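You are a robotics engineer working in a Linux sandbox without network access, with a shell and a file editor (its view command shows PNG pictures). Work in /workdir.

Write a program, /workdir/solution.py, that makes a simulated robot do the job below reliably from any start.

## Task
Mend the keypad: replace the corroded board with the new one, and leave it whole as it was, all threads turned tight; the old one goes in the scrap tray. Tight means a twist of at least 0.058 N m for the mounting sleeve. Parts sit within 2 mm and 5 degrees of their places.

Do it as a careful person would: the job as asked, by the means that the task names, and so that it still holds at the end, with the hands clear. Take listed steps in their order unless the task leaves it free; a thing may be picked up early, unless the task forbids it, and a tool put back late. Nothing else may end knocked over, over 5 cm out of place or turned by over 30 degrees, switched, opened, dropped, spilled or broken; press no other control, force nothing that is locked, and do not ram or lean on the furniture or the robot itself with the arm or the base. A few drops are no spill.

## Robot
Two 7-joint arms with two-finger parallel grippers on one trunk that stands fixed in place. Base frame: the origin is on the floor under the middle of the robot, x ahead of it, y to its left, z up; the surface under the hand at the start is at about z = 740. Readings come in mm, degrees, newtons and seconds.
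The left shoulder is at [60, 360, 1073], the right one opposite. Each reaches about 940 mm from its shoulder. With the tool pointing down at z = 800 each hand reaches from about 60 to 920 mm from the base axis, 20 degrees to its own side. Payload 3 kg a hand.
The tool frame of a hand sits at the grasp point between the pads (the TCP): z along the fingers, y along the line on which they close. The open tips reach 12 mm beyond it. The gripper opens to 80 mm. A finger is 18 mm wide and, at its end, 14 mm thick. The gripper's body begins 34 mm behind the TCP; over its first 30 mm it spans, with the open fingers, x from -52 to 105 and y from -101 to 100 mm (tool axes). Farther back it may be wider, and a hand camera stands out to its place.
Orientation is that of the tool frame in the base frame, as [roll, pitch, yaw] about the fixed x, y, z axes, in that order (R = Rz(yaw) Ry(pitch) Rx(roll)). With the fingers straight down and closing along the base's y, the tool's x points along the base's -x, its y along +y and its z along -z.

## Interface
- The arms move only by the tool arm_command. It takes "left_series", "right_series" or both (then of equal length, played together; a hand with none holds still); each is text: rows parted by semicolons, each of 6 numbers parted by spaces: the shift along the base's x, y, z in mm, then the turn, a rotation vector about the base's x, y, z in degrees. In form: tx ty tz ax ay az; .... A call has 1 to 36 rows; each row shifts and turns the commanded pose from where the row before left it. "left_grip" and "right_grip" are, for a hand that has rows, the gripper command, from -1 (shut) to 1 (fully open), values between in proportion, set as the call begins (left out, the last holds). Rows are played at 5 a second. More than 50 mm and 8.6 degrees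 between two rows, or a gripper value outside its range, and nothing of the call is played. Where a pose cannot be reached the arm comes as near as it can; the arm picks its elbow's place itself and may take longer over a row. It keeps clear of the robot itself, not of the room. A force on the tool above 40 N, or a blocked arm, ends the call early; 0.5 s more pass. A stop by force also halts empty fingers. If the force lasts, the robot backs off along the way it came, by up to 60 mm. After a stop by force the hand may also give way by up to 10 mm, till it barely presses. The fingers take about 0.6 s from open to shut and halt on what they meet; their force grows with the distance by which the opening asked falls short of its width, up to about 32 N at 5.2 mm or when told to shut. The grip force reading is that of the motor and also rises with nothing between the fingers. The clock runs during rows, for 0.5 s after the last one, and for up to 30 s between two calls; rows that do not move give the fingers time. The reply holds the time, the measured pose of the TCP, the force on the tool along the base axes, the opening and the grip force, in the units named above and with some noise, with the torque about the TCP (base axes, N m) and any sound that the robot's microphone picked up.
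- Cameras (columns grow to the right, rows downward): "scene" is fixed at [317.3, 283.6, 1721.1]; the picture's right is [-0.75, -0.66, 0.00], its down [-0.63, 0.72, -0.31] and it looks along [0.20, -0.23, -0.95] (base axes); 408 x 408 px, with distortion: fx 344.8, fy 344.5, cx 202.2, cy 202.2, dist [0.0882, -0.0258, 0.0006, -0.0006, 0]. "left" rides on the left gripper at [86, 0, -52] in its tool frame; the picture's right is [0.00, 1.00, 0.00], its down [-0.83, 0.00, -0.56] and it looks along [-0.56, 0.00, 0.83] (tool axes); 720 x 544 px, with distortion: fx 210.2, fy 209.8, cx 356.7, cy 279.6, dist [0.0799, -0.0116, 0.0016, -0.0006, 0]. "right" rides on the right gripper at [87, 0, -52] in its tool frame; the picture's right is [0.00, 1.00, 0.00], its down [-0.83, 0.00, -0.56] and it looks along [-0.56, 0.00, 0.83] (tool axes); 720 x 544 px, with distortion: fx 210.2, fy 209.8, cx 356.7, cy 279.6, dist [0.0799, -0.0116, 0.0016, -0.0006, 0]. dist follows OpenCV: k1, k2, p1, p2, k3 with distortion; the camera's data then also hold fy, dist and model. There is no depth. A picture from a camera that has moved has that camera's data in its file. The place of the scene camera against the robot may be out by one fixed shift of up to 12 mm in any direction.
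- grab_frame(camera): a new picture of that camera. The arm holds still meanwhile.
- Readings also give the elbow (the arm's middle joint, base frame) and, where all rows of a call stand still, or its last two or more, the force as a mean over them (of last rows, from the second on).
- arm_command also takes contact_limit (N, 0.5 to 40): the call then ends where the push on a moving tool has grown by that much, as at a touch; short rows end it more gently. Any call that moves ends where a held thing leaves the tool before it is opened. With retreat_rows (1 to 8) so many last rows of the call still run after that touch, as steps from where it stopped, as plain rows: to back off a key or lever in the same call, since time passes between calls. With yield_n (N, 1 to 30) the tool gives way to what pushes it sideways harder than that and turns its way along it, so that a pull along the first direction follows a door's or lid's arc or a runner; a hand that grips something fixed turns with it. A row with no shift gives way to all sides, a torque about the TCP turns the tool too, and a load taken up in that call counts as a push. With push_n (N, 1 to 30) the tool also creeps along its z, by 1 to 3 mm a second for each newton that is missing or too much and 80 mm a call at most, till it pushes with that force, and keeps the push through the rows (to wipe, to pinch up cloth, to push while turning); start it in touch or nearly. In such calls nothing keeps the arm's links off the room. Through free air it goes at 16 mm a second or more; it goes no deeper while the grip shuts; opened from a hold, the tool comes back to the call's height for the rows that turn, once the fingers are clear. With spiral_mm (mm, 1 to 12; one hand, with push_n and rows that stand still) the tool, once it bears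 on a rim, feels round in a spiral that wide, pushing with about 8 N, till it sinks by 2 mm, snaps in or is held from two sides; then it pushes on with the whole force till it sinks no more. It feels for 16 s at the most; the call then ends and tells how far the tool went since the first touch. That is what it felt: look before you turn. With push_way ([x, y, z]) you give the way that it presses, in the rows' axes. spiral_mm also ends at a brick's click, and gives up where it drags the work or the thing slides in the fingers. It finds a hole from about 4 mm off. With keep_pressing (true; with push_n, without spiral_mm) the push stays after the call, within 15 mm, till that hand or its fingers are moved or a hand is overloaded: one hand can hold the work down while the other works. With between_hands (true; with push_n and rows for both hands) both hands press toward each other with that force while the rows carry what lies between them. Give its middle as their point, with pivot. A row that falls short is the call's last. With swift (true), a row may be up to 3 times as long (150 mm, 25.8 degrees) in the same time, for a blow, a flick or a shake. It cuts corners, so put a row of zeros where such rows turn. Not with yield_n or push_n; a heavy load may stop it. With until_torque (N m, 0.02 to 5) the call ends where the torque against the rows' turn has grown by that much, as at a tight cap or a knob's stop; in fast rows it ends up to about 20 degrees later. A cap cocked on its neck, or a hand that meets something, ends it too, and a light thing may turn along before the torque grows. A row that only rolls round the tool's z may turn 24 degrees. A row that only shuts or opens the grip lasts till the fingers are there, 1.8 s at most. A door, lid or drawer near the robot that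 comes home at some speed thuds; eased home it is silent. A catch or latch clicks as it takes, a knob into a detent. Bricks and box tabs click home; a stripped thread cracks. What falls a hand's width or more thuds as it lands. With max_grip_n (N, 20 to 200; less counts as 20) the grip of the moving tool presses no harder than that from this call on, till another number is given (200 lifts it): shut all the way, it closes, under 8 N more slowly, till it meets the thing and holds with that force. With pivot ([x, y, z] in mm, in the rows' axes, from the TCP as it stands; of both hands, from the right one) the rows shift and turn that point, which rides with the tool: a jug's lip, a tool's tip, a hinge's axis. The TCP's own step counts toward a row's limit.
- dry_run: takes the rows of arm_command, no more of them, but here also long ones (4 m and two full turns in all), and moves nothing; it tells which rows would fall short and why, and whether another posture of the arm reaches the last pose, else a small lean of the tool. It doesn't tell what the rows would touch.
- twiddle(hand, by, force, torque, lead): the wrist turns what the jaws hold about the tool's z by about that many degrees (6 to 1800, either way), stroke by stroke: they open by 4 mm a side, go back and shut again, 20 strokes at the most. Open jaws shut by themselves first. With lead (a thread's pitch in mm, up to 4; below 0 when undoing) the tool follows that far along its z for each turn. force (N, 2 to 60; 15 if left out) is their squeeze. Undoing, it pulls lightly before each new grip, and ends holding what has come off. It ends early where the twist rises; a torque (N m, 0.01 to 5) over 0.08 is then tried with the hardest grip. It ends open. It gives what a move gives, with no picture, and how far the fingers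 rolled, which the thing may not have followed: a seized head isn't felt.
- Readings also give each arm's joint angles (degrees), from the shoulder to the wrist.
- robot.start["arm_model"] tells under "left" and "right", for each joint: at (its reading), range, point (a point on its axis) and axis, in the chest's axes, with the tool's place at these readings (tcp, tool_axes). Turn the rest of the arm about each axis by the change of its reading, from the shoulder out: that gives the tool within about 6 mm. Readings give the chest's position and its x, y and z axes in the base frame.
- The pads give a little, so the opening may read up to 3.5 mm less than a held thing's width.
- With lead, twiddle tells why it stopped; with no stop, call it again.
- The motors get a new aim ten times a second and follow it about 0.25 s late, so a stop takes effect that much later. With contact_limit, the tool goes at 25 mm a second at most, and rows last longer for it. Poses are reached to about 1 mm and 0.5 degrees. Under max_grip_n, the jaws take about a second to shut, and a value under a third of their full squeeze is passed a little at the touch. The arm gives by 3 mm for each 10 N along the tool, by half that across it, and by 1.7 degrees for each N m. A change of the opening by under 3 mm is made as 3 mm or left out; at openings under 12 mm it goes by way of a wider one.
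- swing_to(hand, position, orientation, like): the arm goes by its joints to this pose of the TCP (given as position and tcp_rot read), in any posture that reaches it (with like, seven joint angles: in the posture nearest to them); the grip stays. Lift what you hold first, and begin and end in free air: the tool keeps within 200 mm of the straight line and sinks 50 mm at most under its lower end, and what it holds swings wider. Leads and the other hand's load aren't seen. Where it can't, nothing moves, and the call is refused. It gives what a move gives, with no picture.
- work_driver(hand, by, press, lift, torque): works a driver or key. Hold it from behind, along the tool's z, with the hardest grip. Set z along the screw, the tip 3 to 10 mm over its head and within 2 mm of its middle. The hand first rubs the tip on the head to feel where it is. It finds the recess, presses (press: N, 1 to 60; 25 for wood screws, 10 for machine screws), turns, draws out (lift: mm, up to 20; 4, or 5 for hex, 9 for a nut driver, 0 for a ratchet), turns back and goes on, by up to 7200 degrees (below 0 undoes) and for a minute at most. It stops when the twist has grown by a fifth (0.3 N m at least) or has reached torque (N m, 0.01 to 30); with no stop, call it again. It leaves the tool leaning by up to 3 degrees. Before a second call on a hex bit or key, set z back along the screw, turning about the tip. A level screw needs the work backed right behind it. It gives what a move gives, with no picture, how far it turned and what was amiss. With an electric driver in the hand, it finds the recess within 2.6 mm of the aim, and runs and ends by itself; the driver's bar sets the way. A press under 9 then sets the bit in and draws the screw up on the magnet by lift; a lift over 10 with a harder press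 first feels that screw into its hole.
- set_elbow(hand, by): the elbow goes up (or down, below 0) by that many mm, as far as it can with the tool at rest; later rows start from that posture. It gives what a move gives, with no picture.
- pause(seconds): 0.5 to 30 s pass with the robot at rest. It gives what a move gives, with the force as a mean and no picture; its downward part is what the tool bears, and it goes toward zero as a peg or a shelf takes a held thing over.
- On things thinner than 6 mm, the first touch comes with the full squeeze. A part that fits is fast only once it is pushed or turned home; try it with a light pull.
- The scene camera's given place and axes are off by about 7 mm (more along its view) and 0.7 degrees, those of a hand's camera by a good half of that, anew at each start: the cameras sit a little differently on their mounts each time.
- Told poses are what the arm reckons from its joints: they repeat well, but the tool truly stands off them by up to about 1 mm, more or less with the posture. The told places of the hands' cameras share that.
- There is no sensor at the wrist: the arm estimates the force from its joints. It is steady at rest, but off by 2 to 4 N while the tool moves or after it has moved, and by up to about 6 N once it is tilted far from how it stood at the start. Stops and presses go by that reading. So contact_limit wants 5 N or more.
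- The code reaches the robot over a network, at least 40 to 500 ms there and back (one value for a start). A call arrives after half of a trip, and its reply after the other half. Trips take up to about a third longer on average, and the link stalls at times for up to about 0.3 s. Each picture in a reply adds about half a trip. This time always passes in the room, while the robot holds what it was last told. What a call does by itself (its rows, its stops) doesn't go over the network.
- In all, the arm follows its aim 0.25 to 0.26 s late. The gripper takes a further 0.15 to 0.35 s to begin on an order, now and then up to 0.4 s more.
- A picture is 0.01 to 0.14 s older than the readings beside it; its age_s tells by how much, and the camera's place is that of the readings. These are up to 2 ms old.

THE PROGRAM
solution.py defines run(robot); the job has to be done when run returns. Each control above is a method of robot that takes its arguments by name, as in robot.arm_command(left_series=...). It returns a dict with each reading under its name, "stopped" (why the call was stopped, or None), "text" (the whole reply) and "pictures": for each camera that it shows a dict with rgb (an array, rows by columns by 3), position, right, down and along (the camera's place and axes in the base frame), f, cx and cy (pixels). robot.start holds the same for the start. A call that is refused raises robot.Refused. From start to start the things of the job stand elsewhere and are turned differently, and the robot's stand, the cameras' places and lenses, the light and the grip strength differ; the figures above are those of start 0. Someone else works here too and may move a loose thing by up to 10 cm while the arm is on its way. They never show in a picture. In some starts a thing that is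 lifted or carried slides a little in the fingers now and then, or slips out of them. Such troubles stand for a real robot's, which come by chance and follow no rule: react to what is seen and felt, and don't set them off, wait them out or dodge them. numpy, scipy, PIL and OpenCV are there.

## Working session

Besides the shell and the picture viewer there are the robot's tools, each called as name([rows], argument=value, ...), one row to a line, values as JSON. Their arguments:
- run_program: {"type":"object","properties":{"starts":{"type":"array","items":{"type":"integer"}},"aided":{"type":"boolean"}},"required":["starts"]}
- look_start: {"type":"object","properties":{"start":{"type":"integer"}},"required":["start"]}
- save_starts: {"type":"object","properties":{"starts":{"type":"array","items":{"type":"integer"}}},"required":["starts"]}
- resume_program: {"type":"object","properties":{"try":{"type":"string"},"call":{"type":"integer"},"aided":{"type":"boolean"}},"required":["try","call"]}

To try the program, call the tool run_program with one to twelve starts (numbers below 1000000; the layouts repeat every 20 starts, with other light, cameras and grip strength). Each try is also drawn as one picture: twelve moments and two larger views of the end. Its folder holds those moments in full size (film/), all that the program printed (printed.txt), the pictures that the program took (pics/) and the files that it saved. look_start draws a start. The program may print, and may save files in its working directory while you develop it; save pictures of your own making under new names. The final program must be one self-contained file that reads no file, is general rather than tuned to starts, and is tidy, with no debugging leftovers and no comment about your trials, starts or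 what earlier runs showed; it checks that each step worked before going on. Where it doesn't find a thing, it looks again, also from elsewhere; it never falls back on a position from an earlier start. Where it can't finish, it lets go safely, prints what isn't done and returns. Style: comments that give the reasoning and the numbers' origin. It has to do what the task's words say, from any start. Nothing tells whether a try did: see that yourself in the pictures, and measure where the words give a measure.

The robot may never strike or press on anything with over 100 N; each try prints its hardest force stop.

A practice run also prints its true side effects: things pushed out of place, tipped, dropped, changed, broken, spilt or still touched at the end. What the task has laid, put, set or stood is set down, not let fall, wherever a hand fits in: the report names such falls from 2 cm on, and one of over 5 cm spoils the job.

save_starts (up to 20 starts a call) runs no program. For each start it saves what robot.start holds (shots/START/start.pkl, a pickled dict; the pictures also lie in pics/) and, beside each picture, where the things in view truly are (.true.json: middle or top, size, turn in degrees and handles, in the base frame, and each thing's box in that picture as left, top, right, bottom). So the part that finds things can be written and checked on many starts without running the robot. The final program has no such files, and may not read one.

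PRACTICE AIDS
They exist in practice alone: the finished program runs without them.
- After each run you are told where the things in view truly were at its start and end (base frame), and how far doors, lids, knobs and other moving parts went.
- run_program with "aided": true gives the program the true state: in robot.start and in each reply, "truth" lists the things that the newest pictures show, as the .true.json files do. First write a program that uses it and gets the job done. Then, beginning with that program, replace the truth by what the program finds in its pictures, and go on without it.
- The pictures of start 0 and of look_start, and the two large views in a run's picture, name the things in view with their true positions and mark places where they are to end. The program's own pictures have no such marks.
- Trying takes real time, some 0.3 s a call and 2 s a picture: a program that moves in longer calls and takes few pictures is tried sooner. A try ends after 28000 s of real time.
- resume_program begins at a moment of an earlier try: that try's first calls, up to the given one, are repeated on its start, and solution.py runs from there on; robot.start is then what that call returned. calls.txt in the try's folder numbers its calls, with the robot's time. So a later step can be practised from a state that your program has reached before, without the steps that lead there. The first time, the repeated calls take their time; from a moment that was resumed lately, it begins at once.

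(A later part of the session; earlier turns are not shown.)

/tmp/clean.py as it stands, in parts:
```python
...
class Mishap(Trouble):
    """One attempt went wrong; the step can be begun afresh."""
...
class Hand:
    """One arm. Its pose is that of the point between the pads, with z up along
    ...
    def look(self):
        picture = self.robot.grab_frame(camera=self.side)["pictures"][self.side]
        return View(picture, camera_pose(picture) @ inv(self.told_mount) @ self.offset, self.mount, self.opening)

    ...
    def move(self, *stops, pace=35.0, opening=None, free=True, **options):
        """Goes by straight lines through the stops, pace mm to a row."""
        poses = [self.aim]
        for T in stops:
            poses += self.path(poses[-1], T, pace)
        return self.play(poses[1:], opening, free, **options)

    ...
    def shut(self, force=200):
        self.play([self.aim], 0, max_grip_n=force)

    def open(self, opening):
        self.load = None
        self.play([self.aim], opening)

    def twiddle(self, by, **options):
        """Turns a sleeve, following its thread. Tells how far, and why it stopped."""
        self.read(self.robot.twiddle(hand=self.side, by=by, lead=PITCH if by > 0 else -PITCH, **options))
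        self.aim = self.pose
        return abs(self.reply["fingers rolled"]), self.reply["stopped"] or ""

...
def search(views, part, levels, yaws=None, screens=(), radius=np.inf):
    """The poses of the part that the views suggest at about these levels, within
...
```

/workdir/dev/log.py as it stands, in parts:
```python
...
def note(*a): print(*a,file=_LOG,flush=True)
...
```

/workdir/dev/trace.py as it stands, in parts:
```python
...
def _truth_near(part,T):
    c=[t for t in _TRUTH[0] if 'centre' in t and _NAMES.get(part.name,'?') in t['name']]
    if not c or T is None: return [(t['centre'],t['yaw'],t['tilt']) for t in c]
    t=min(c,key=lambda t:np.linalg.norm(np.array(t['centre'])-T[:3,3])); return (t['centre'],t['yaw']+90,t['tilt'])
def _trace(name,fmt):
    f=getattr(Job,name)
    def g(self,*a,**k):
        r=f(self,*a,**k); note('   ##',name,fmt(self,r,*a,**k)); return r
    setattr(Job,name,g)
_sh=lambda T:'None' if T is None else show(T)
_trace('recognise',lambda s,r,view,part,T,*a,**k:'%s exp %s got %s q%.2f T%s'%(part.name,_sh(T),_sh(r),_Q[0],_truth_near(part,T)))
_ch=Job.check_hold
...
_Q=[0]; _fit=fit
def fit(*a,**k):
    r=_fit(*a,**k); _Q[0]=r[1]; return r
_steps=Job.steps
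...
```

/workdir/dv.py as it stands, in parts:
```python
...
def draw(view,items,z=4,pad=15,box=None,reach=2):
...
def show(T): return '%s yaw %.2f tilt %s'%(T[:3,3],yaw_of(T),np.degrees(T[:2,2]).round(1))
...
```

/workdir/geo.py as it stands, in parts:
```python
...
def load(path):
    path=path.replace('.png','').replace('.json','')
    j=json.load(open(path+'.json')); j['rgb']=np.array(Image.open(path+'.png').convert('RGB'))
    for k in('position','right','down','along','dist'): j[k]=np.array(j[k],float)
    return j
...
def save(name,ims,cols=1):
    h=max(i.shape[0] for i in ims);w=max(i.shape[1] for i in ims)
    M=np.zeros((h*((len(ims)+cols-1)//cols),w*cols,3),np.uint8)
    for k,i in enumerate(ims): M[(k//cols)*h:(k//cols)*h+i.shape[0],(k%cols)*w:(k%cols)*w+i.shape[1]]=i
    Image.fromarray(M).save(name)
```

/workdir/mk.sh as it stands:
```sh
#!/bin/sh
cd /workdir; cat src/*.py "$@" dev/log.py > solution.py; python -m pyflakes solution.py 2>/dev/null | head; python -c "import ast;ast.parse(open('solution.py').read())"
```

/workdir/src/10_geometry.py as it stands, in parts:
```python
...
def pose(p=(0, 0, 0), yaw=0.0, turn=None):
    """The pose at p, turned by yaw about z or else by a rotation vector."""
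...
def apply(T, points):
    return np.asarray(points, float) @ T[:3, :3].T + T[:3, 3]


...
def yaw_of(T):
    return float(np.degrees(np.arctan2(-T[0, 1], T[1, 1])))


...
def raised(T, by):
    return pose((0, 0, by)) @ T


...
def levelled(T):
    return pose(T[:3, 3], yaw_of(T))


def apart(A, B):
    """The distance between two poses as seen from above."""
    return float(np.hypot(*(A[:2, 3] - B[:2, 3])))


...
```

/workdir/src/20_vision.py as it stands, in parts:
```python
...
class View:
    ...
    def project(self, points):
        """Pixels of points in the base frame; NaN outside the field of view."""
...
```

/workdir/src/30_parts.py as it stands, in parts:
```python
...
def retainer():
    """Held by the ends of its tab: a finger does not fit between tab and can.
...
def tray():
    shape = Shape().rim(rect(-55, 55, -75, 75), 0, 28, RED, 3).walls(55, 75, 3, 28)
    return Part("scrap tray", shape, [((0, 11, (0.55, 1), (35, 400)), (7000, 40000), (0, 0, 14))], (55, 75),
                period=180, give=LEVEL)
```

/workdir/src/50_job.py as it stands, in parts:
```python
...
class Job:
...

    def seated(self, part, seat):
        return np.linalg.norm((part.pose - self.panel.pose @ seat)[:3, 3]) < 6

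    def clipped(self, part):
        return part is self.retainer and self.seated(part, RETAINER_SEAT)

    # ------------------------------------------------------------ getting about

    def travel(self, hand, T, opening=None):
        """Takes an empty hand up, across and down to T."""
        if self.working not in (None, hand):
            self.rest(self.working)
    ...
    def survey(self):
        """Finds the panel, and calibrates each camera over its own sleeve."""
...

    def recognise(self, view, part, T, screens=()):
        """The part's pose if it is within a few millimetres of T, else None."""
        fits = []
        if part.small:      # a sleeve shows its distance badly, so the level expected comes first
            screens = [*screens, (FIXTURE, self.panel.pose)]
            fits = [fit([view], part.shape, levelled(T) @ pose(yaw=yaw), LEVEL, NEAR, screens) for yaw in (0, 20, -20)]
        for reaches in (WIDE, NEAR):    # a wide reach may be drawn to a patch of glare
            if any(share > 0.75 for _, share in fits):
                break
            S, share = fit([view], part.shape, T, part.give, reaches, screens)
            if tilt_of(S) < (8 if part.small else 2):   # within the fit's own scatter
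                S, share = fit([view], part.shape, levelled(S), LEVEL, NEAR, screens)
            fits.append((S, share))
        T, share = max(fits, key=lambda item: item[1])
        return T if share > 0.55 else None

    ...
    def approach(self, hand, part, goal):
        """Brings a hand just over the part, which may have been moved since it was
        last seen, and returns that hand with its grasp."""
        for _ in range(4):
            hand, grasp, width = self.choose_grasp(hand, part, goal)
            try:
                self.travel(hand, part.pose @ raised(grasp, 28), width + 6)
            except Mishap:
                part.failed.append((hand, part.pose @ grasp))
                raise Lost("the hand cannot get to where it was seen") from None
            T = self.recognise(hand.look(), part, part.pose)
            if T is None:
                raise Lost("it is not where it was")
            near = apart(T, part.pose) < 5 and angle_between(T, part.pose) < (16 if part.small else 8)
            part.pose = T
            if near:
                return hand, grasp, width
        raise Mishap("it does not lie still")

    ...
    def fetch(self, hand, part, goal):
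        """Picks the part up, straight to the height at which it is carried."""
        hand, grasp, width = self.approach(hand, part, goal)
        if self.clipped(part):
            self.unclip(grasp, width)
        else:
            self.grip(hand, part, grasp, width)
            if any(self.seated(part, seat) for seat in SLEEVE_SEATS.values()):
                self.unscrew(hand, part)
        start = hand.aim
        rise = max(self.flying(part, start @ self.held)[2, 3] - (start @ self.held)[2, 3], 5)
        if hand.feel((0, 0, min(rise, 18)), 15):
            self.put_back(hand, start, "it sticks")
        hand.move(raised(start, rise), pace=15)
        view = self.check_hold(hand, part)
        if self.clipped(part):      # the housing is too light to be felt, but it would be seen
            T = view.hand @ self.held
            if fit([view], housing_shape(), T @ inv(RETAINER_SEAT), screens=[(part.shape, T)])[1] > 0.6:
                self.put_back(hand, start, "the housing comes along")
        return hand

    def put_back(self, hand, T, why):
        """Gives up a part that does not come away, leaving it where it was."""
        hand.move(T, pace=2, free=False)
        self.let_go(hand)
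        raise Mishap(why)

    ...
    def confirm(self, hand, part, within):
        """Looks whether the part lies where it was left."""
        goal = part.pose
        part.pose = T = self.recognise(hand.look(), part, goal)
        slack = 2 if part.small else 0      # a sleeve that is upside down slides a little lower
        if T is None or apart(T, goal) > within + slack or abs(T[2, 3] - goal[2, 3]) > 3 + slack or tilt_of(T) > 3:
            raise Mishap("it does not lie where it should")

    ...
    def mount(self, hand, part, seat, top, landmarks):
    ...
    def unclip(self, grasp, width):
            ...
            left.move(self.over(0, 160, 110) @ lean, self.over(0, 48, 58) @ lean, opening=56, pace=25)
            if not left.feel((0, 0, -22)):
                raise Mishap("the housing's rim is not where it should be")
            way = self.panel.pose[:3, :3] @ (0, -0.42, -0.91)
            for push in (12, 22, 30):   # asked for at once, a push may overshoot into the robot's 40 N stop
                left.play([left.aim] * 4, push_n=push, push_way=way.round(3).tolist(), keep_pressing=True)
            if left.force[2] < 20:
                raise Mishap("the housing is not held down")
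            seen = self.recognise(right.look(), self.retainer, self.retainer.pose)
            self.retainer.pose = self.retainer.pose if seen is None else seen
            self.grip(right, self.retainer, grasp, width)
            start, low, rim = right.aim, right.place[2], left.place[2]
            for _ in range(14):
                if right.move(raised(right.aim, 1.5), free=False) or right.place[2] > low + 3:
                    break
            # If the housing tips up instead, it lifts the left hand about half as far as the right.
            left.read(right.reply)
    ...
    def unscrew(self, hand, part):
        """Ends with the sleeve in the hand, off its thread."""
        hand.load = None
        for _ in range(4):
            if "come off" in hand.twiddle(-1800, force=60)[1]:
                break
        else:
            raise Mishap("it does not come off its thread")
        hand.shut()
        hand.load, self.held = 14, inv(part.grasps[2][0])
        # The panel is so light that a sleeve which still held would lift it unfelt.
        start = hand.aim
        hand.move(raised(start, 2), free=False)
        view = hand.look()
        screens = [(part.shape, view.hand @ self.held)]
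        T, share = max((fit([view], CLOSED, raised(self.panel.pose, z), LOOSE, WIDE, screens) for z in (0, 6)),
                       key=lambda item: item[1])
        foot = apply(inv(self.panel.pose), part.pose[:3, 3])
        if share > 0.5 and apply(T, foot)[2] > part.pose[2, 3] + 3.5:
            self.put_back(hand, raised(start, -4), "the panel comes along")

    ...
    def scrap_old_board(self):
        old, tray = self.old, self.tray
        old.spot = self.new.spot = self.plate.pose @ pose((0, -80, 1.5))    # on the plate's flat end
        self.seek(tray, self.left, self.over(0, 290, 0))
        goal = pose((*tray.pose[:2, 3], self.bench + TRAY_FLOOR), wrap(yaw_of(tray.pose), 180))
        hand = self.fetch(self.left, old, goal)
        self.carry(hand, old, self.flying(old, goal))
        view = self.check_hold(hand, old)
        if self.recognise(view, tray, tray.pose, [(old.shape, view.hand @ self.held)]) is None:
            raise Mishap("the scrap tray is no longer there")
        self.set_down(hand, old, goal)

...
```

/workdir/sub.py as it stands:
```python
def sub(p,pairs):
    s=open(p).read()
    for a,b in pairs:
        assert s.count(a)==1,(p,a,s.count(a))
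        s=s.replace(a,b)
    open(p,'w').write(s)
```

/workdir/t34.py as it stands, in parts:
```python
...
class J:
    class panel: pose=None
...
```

```bash
cd /workdir && cat > replay.py <<'E'
from dv import *
class Tape:
    Refused=RuntimeError
    def __init__(s,run,start):
        s.start=pickle.load(open(f'shots/{start}/start.pkl','rb')); s.state=dict(s.start); s.state['stopped']=None; s.state['text']=''
        s.pics={c:[f[:-5] for f in sorted(glob.glob(f'runs/{run}/pics/*_{c}.json'))[1:]] for c in('left','right')}
    def grab_frame(s,camera): return dict(pictures={camera:load(s.pics[camera].pop(0))})
    def arm_command(s,**k):
        side='left' if 'left_series' in k else 'right'; st=s.state
        p=np.array(st[side+'_position'],float); R=Rotation.from_euler('xyz',st[side+'_tcp_rot'],degrees=True)
        for row in k[side+'_series'].split(';'):
            v=np.array(row.split(),float); p+=v[:3]; R=Rotation.from_rotvec(v[3:],degrees=True)*R
        st[side+'_position']=p; st[side+'_tcp_rot']=R.as_euler('xyz',degrees=True)
        if side+'_grip' in k: st[side+'_gripper_width']=40*(k[side+'_grip']+1)
        return dict(st)
def surveyed(run,start):
    job=Job(Tape(run,start)); job.survey(); return job
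def seen(job,run,name,w):
    hand=job.left if 'left' in name else job.right
    hand.robot.pics[hand.side]=[f'runs/{run}/pics/{name}']; hand.opening=w; return hand.look()
E
cat > t42.py <<'E'
from replay import *
ims=[]
run='045_start101'; job=surveyed(run,101); print(show(job.panel.pose)); part=job.sleeves['left']
v=seen(job,run,'078_left',13.5); held=inv(part.grasps[2][0]); screens=[(part.shape,v.hand@held)]
for z in (0,6):
    T,q=fit([v],CLOSED,raised(job.panel.pose,z),LOOSE,WIDE,screens); print(z,show(T),q,apply(T,(0,112,29.5)))
    ims.append(draw(v,[(CLOSED,T,screens)],z=1,box=(100,0,720,500)))
    T,q=fit([v],CLOSED,raised(job.panel.pose,z),LEVEL,WIDE,screens); print('  level',show(T),q,apply(T,(0,112,29.5)))
print('sleeve',show(job.recognise(seen(job,run,'067_left',20),part,part.pose)))
def fits(v,T):
    sc=[(FIXTURE,job.panel.pose)]
    for yaw in (0,20,-20):
        S,q=fit([v],part.shape,levelled(T)@pose(yaw=yaw),LEVEL,NEAR,sc); print('   level',show(S),'%.2f'%q)
    for r in (WIDE,NEAR):
        S,q=fit([v],part.shape,T,LOOSE,r,sc); print('   loose',show(S),'%.2f'%q)
    R=job.recognise(v,part,T); print('  ->',R is not None and show(R))
for n in ('085_left','101_left'):
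    print(n); fits(seen(job,run,n,20),part.pose)
run='045_start98'; job=surveyed(run,98); print(show(job.panel.pose)); part=job.sleeves['left']
for n in ('301_left','309_left','313_left','330_left'):
    print(n); v=seen(job,run,n,22); fits(v,pose(part.pose[:3,3],yaw_of(v.hand)))
Image.fromarray(np.hstack(ims)).save('tmp_a.png')
E
python t42.py
```

```text
[594.46  49.6  740.06] yaw 0.12 tilt [-0. -0.]
0 [594.76  52.49 739.81] yaw 0.05 tilt [ 0.9 -2. ] 0.7135479833565507 [595.13 163.39 773.19]
  level [595.13  50.93 739.75] yaw -0.09 tilt [-0.  0.] 0.905119902836649 [595.29 162.93 769.24]
6 [593.91  51.19 742.09] yaw 0.03 tilt [ 2.7 -0.2] 0.6570802208603612 [595.22 163.07 772.04]
  level [596.69  51.24 745.6 ] yaw 0.87 tilt [-0. -0.] 0.264216314404216 [594.99 163.22 775.11]
sleeve [595.59 161.24 769.59] yaw -2.79 tilt [0. 0.]
085_left
   level [596.92 161.77 769.53] yaw -4.10 tilt [-0. -0.] 0.67
   level [596.91 161.87 769.52] yaw -1.89 tilt [-0. -0.] 0.68
   level [597.41 161.25 769.55] yaw -13.73 tilt [-0.  0.] 0.69
   loose [597.36 161.85 767.22] yaw 0.95 tilt [ 9.9 -1.9] 0.75
   loose [593.82 162.3  769.61] yaw -3.99 tilt [11.3 -1.8] 0.70
  -> [597.36 161.85 767.22] yaw 0.95 tilt [ 9.9 -1.9]
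101_left
   level [593.99 161.12 769.55] yaw 2.30 tilt [-0.  0.] 0.51
   level [597.03 161.28 769.56] yaw 4.95 tilt [ 0. -0.] 0.76
   level [595.78 160.78 769.45] yaw -7.93 tilt [-0.  0.] 0.67
   loose [596.18 161.28 766.73] yaw 2.31 tilt [ 1.2 -0. ] 0.79
   loose [596.32 161.27 766.77] yaw 2.44 tilt [0.7 0. ] 0.79
  -> [597.03 161.28 769.56] yaw 4.95 tilt [ 0. -0.]
[545.29  -0.64 740.63] yaw 0.06 tilt [-0.  0.]
301_left
   level [546.95 112.82 770.01] yaw 0.43 tilt [-0. -0.] 0.71
   level [547.02 113.36 770.08] yaw 9.97 tilt [-0. -0.] 0.66
   level [548.23 112.81 770.16] yaw -0.72 tilt [-0. -0.] 0.74
   loose [542.85 112.97 770.  ] yaw 1.62 tilt [13.6 -0.2] 0.75
   loose [542.89 112.85 769.98] yaw 1.36 tilt [13.5  0. ] 0.76
  -> [542.89 112.85 769.98] yaw 1.36 tilt [13.5  0. ]
309_left
   level [546.07 113.22 770.14] yaw -136.56 tilt [ 0. -0.] 0.73
   level [545.95 113.16 770.1 ] yaw -133.86 tilt [ 0. -0.] 0.67
   level [545.55 113.24 770.11] yaw -172.24 tilt [-0. -0.] 0.56
   loose [544.   112.92 769.71] yaw -147.68 tilt [3.5 1.2] 0.73
   loose [543.56 112.65 771.63] yaw -144.05 tilt [9.3 3.1] 0.72
  -> [546.07 113.22 770.14] yaw -136.56 tilt [ 0. -0.]
313_left
   level [546.65 112.85 770.23] yaw -18.16 tilt [-0. -0.] 0.92
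   level [546.73 112.8  770.18] yaw -17.09 tilt [-0. -0.] 0.92
   level [546.62 112.36 770.16] yaw -40.24 tilt [0. 0.] 0.85
   loose [545.85 113.34 770.99] yaw -19.77 tilt [-0.2 -0.1] 0.93
   loose [545.84 113.34 770.94] yaw -19.68 tilt [-0.  -0.2] 0.92
  -> [546.73 112.8  770.18] yaw -17.09 tilt [-0. -0.]
330_left
   level [545.02 112.58 770.19] yaw -38.76 tilt [-0. -0.] 0.61
   level [547.43 111.78 770.21] yaw 9.42 tilt [-0. -0.] 0.68
   level [547.21 111.85 770.2 ] yaw -48.41 tilt [-0. -0.] 0.68
   loose [539.1  114.83 776.75] yaw -29.40 tilt [ 5.2 -2.1] 0.72
   loose [540.69 114.14 774.17] yaw -29.52 tilt [ 0.3 -0.1] 0.63
  -> [547.43 111.78 770.21] yaw 9.42 tilt [-0. -0.]
```

View /workdir/tmp_a.png

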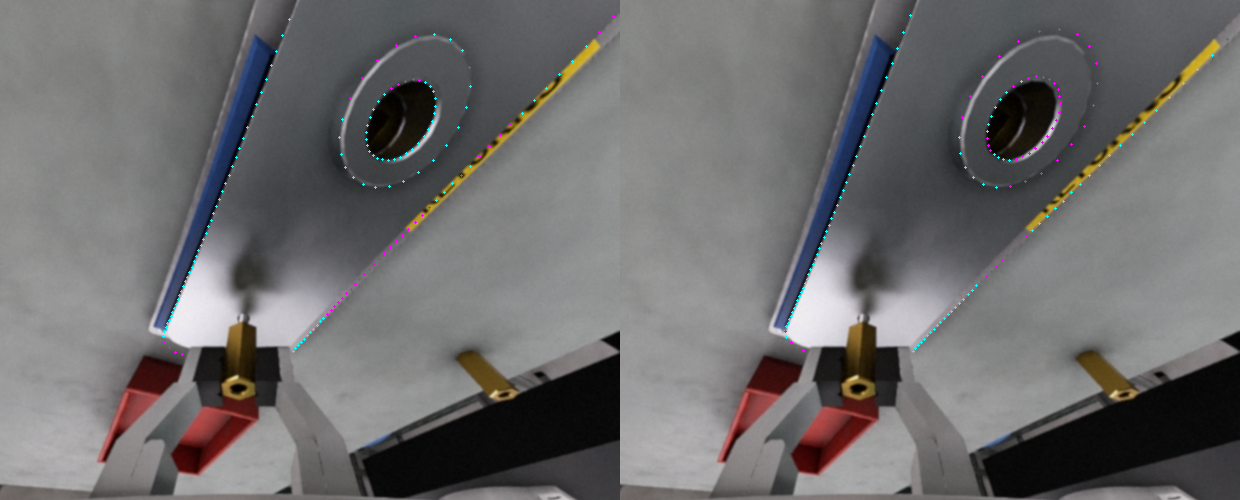

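```bash
cd /workdir && cat > t43.py <<'E'
from replay import *
ims=[]
for run,st,names in (('045_start101',101,('085_left','101_left')),('045_start98',98,('301_left','330_left'))):
    job=surveyed(run,st); part=job.sleeves['left']; sc=[(FIXTURE,job.panel.pose)]
    for n in names:
        v=seen(job,run,n,20); T=pose(part.pose[:3,3],yaw_of(v.hand)); col=[]
        c=v.project(apply(T,(0,0,15))).astype(int); box=(c[0]-28,c[1]-45,c[0]+28,c[1]+45)
        for z in (0,3.3):
            S,q=max((fit([v],part.shape,raised(T,z)@pose(yaw=y),LEVEL,NEAR,sc) for y in (0,20,-20)),key=lambda i:i[1]); print(n,z,show(S),'%.2f'%q)
            col.append(draw(v,[(part.shape,S,sc)],z=6,box=box))
        ims.append(np.vstack(col))
Image.fromarray(np.hstack(ims)).save('tmp_a.png')
E
python t43.py
```

```text
085_left 0 [597.44 161.25 769.54] yaw -13.88 tilt [-0.  0.] 0.69
085_left 3.3 [596.05 162.17 772.9 ] yaw 0.33 tilt [ 0. -0.] 0.93
101_left 0 [597.55 161.24 769.63] yaw 5.79 tilt [ 0. -0.] 0.86
101_left 3.3 [595.36 161.31 772.64] yaw 2.76 tilt [-0. -0.] 0.97
301_left 0 [548.23 112.81 770.16] yaw -0.72 tilt [-0. -0.] 0.74
301_left 3.3 [546.3  112.8  773.36] yaw 0.56 tilt [ 0. -0.] 0.92
330_left 0 [547.43 111.78 770.21] yaw 9.42 tilt [-0. -0.] 0.68
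330_left 3.3 [545.6  112.45 773.39] yaw -45.53 tilt [-0. -0.] 0.93
```

View /workdir/tmp_a.png

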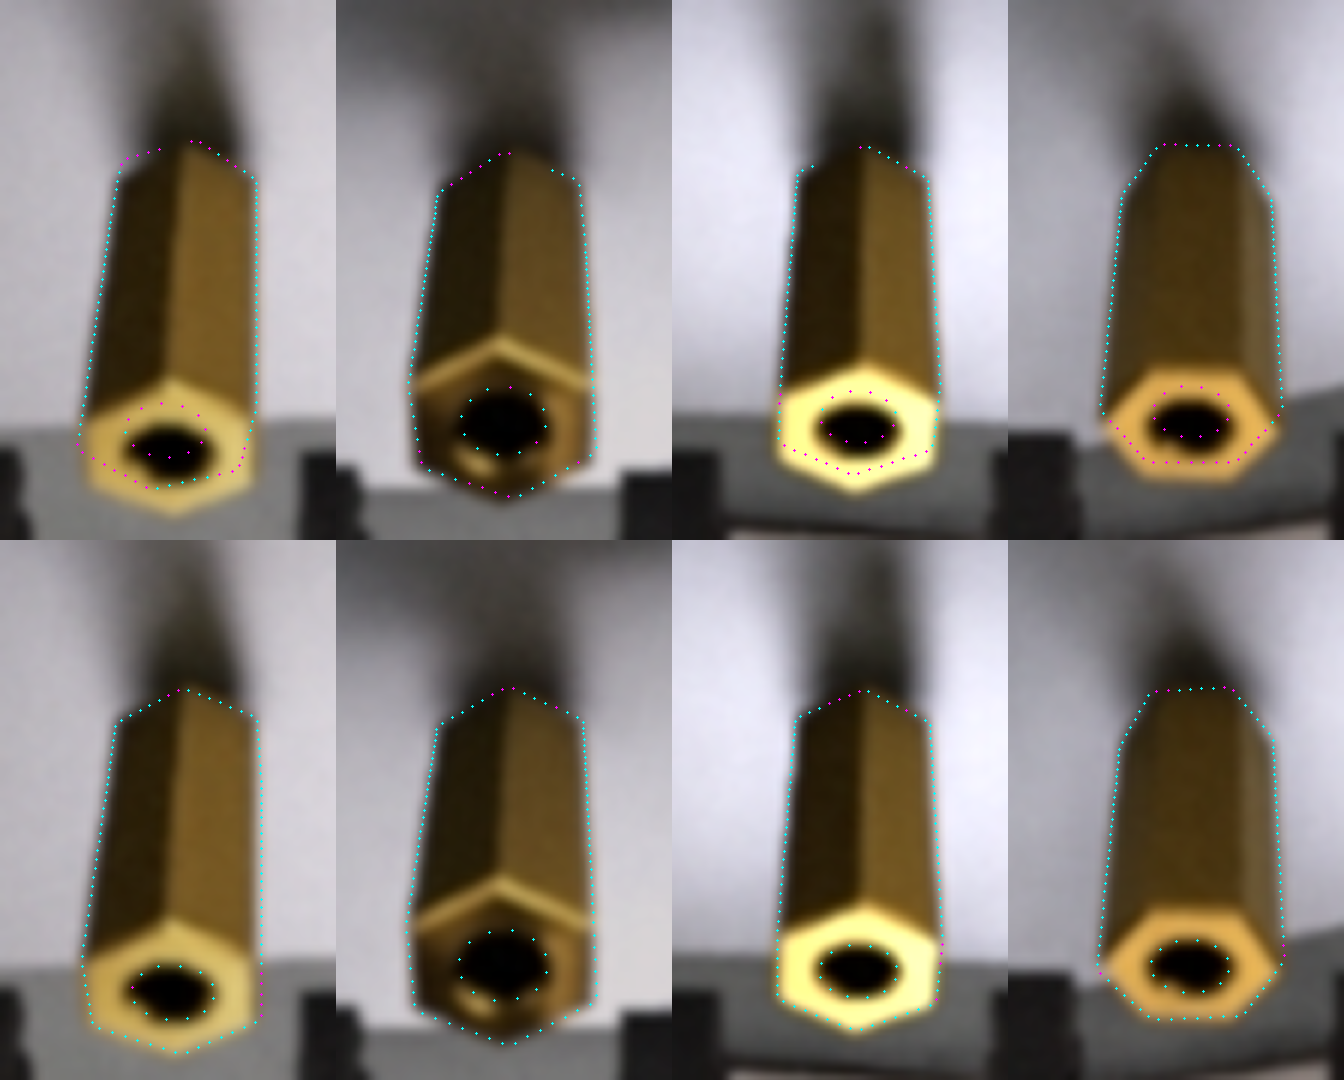

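resume_program(try="045_start98", call=292, aided=true)

```text
start 98: the program ran to its end; ended at 839 s after 1 calls; force stops 0; side effects: none; picture: runs/049_start98/film.png
truly, at the start (base frame, mm): new board middle [385.0, -68.0, 746.0], turned 162.0 degrees; panel back plate middle [545.0, 0.0, 776.0], turned -90.0 degrees; mounting sleeve middle [545.0, 112.0, 784.0], turned -90.0 degrees; mounting sleeve middle [545.0, -132.0, 784.0], turned -90.0 degrees; scrap tray top [535.0, 290.0, 743.0], turned -90.0 degrees; spares rest middle [515.0, -265.0, 746.0], turned -90.0 degrees; scrap tray middle [535.0, 290.0, 754.0], turned -90.0 degrees; keypad leaflet middle [724.0, -35.0, 873.0], turned -95.0 degrees; returned keypad panel middle [545.0, 0.0, 766.0], turned -90.0 degrees
truly, at the end (base frame, mm): panel back plate middle [545.0, -1.0, 776.0], turned -90.0 degrees; mounting sleeve middle [545.0, 112.0, 787.0], turned -144.0 degrees; mounting sleeve middle [357.0, 90.0, 755.0], turned 90.0 degrees; corroded board middle [535.0, 289.0, 750.0], turned -90.0 degrees; scrap tray top [535.0, 290.0, 743.0], turned -90.0 degrees; returned keypad panel middle [545.0, 0.0, 766.0], turned -90.0 degrees; scrap tray middle [535.0, 290.0, 754.0], turned -90.0 degrees; spares rest middle [515.0, -265.0, 746.0], turned -90.0 degrees; keypad leaflet middle [724.0, -35.0, 873.0], turned -95.0 degrees
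838.0 L [540.5, 115.9, 816.5] [-170.9, 13.1, -173.4] [0.8, -3.2, -0.2] [0.39, -0.01, -0.08] 0.0 ['fingers rolled: 0.0', 'strokes: 0', 'stopped: the jaws are shut, and hold nothing']
[('panel back plate', [545.0, -1.0, 776.0], -90.0, 0), ('mounting sleeve', [545.0, 112.0, 787.0], -144.0, 0), ('mounting sleeve', [357.0, 90.0, 755.0], 90.0, 0)]
```

```bash
cd /workdir; grep -h twiddle runs/*/log.txt | grep -o "stopped: [^']*" | sort | uniq -c; grep -h "twiddle<unscrew" runs/0[1-4]*/log.txt | grep -o "fingers rolled: [-0-9.]*', 'strokes: [0-9]*'.*" | sed 's/fingers rolled://' | awk '{print $1,$3,$4}' | sort | uniq -c | sort -k2,2n | awk '{printf "%s×%s%s%s  ",$1,$2,$3,$4}'
```

```text
    140 stopped: it has come off its thread and is still held
    220 stopped: the twist at the wrist rose to the torque asked for
1×-1000.0',7']  4×-990.0',6']  20×-980.0',6']  36×-970.0',6']  6×-960.0',6']  17×-850.0',6']  1×-841.0',7']  15×-840.0',6']  19×-830.0',6']  8×-820.0',6']  1×-810.0',6']  2×-720.0',5','stopped:  1×-541.0',6','stopped:  4×-540.0',4','stopped:  1×-530.0',4','stopped:  51×-360.0',3','stopped:  4×-350.0',3','stopped:  1×-310.0',3','stopped:  2×-300.0',3','stopped:  2×-250.0',2','stopped:  2×-240.0',2','stopped:  1×-220.0',2','stopped:  62×-180.0',2','stopped:  3×-170.0',2','stopped:  1×-140.0',2','stopped:  3×-130.0',2','stopped:  
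```

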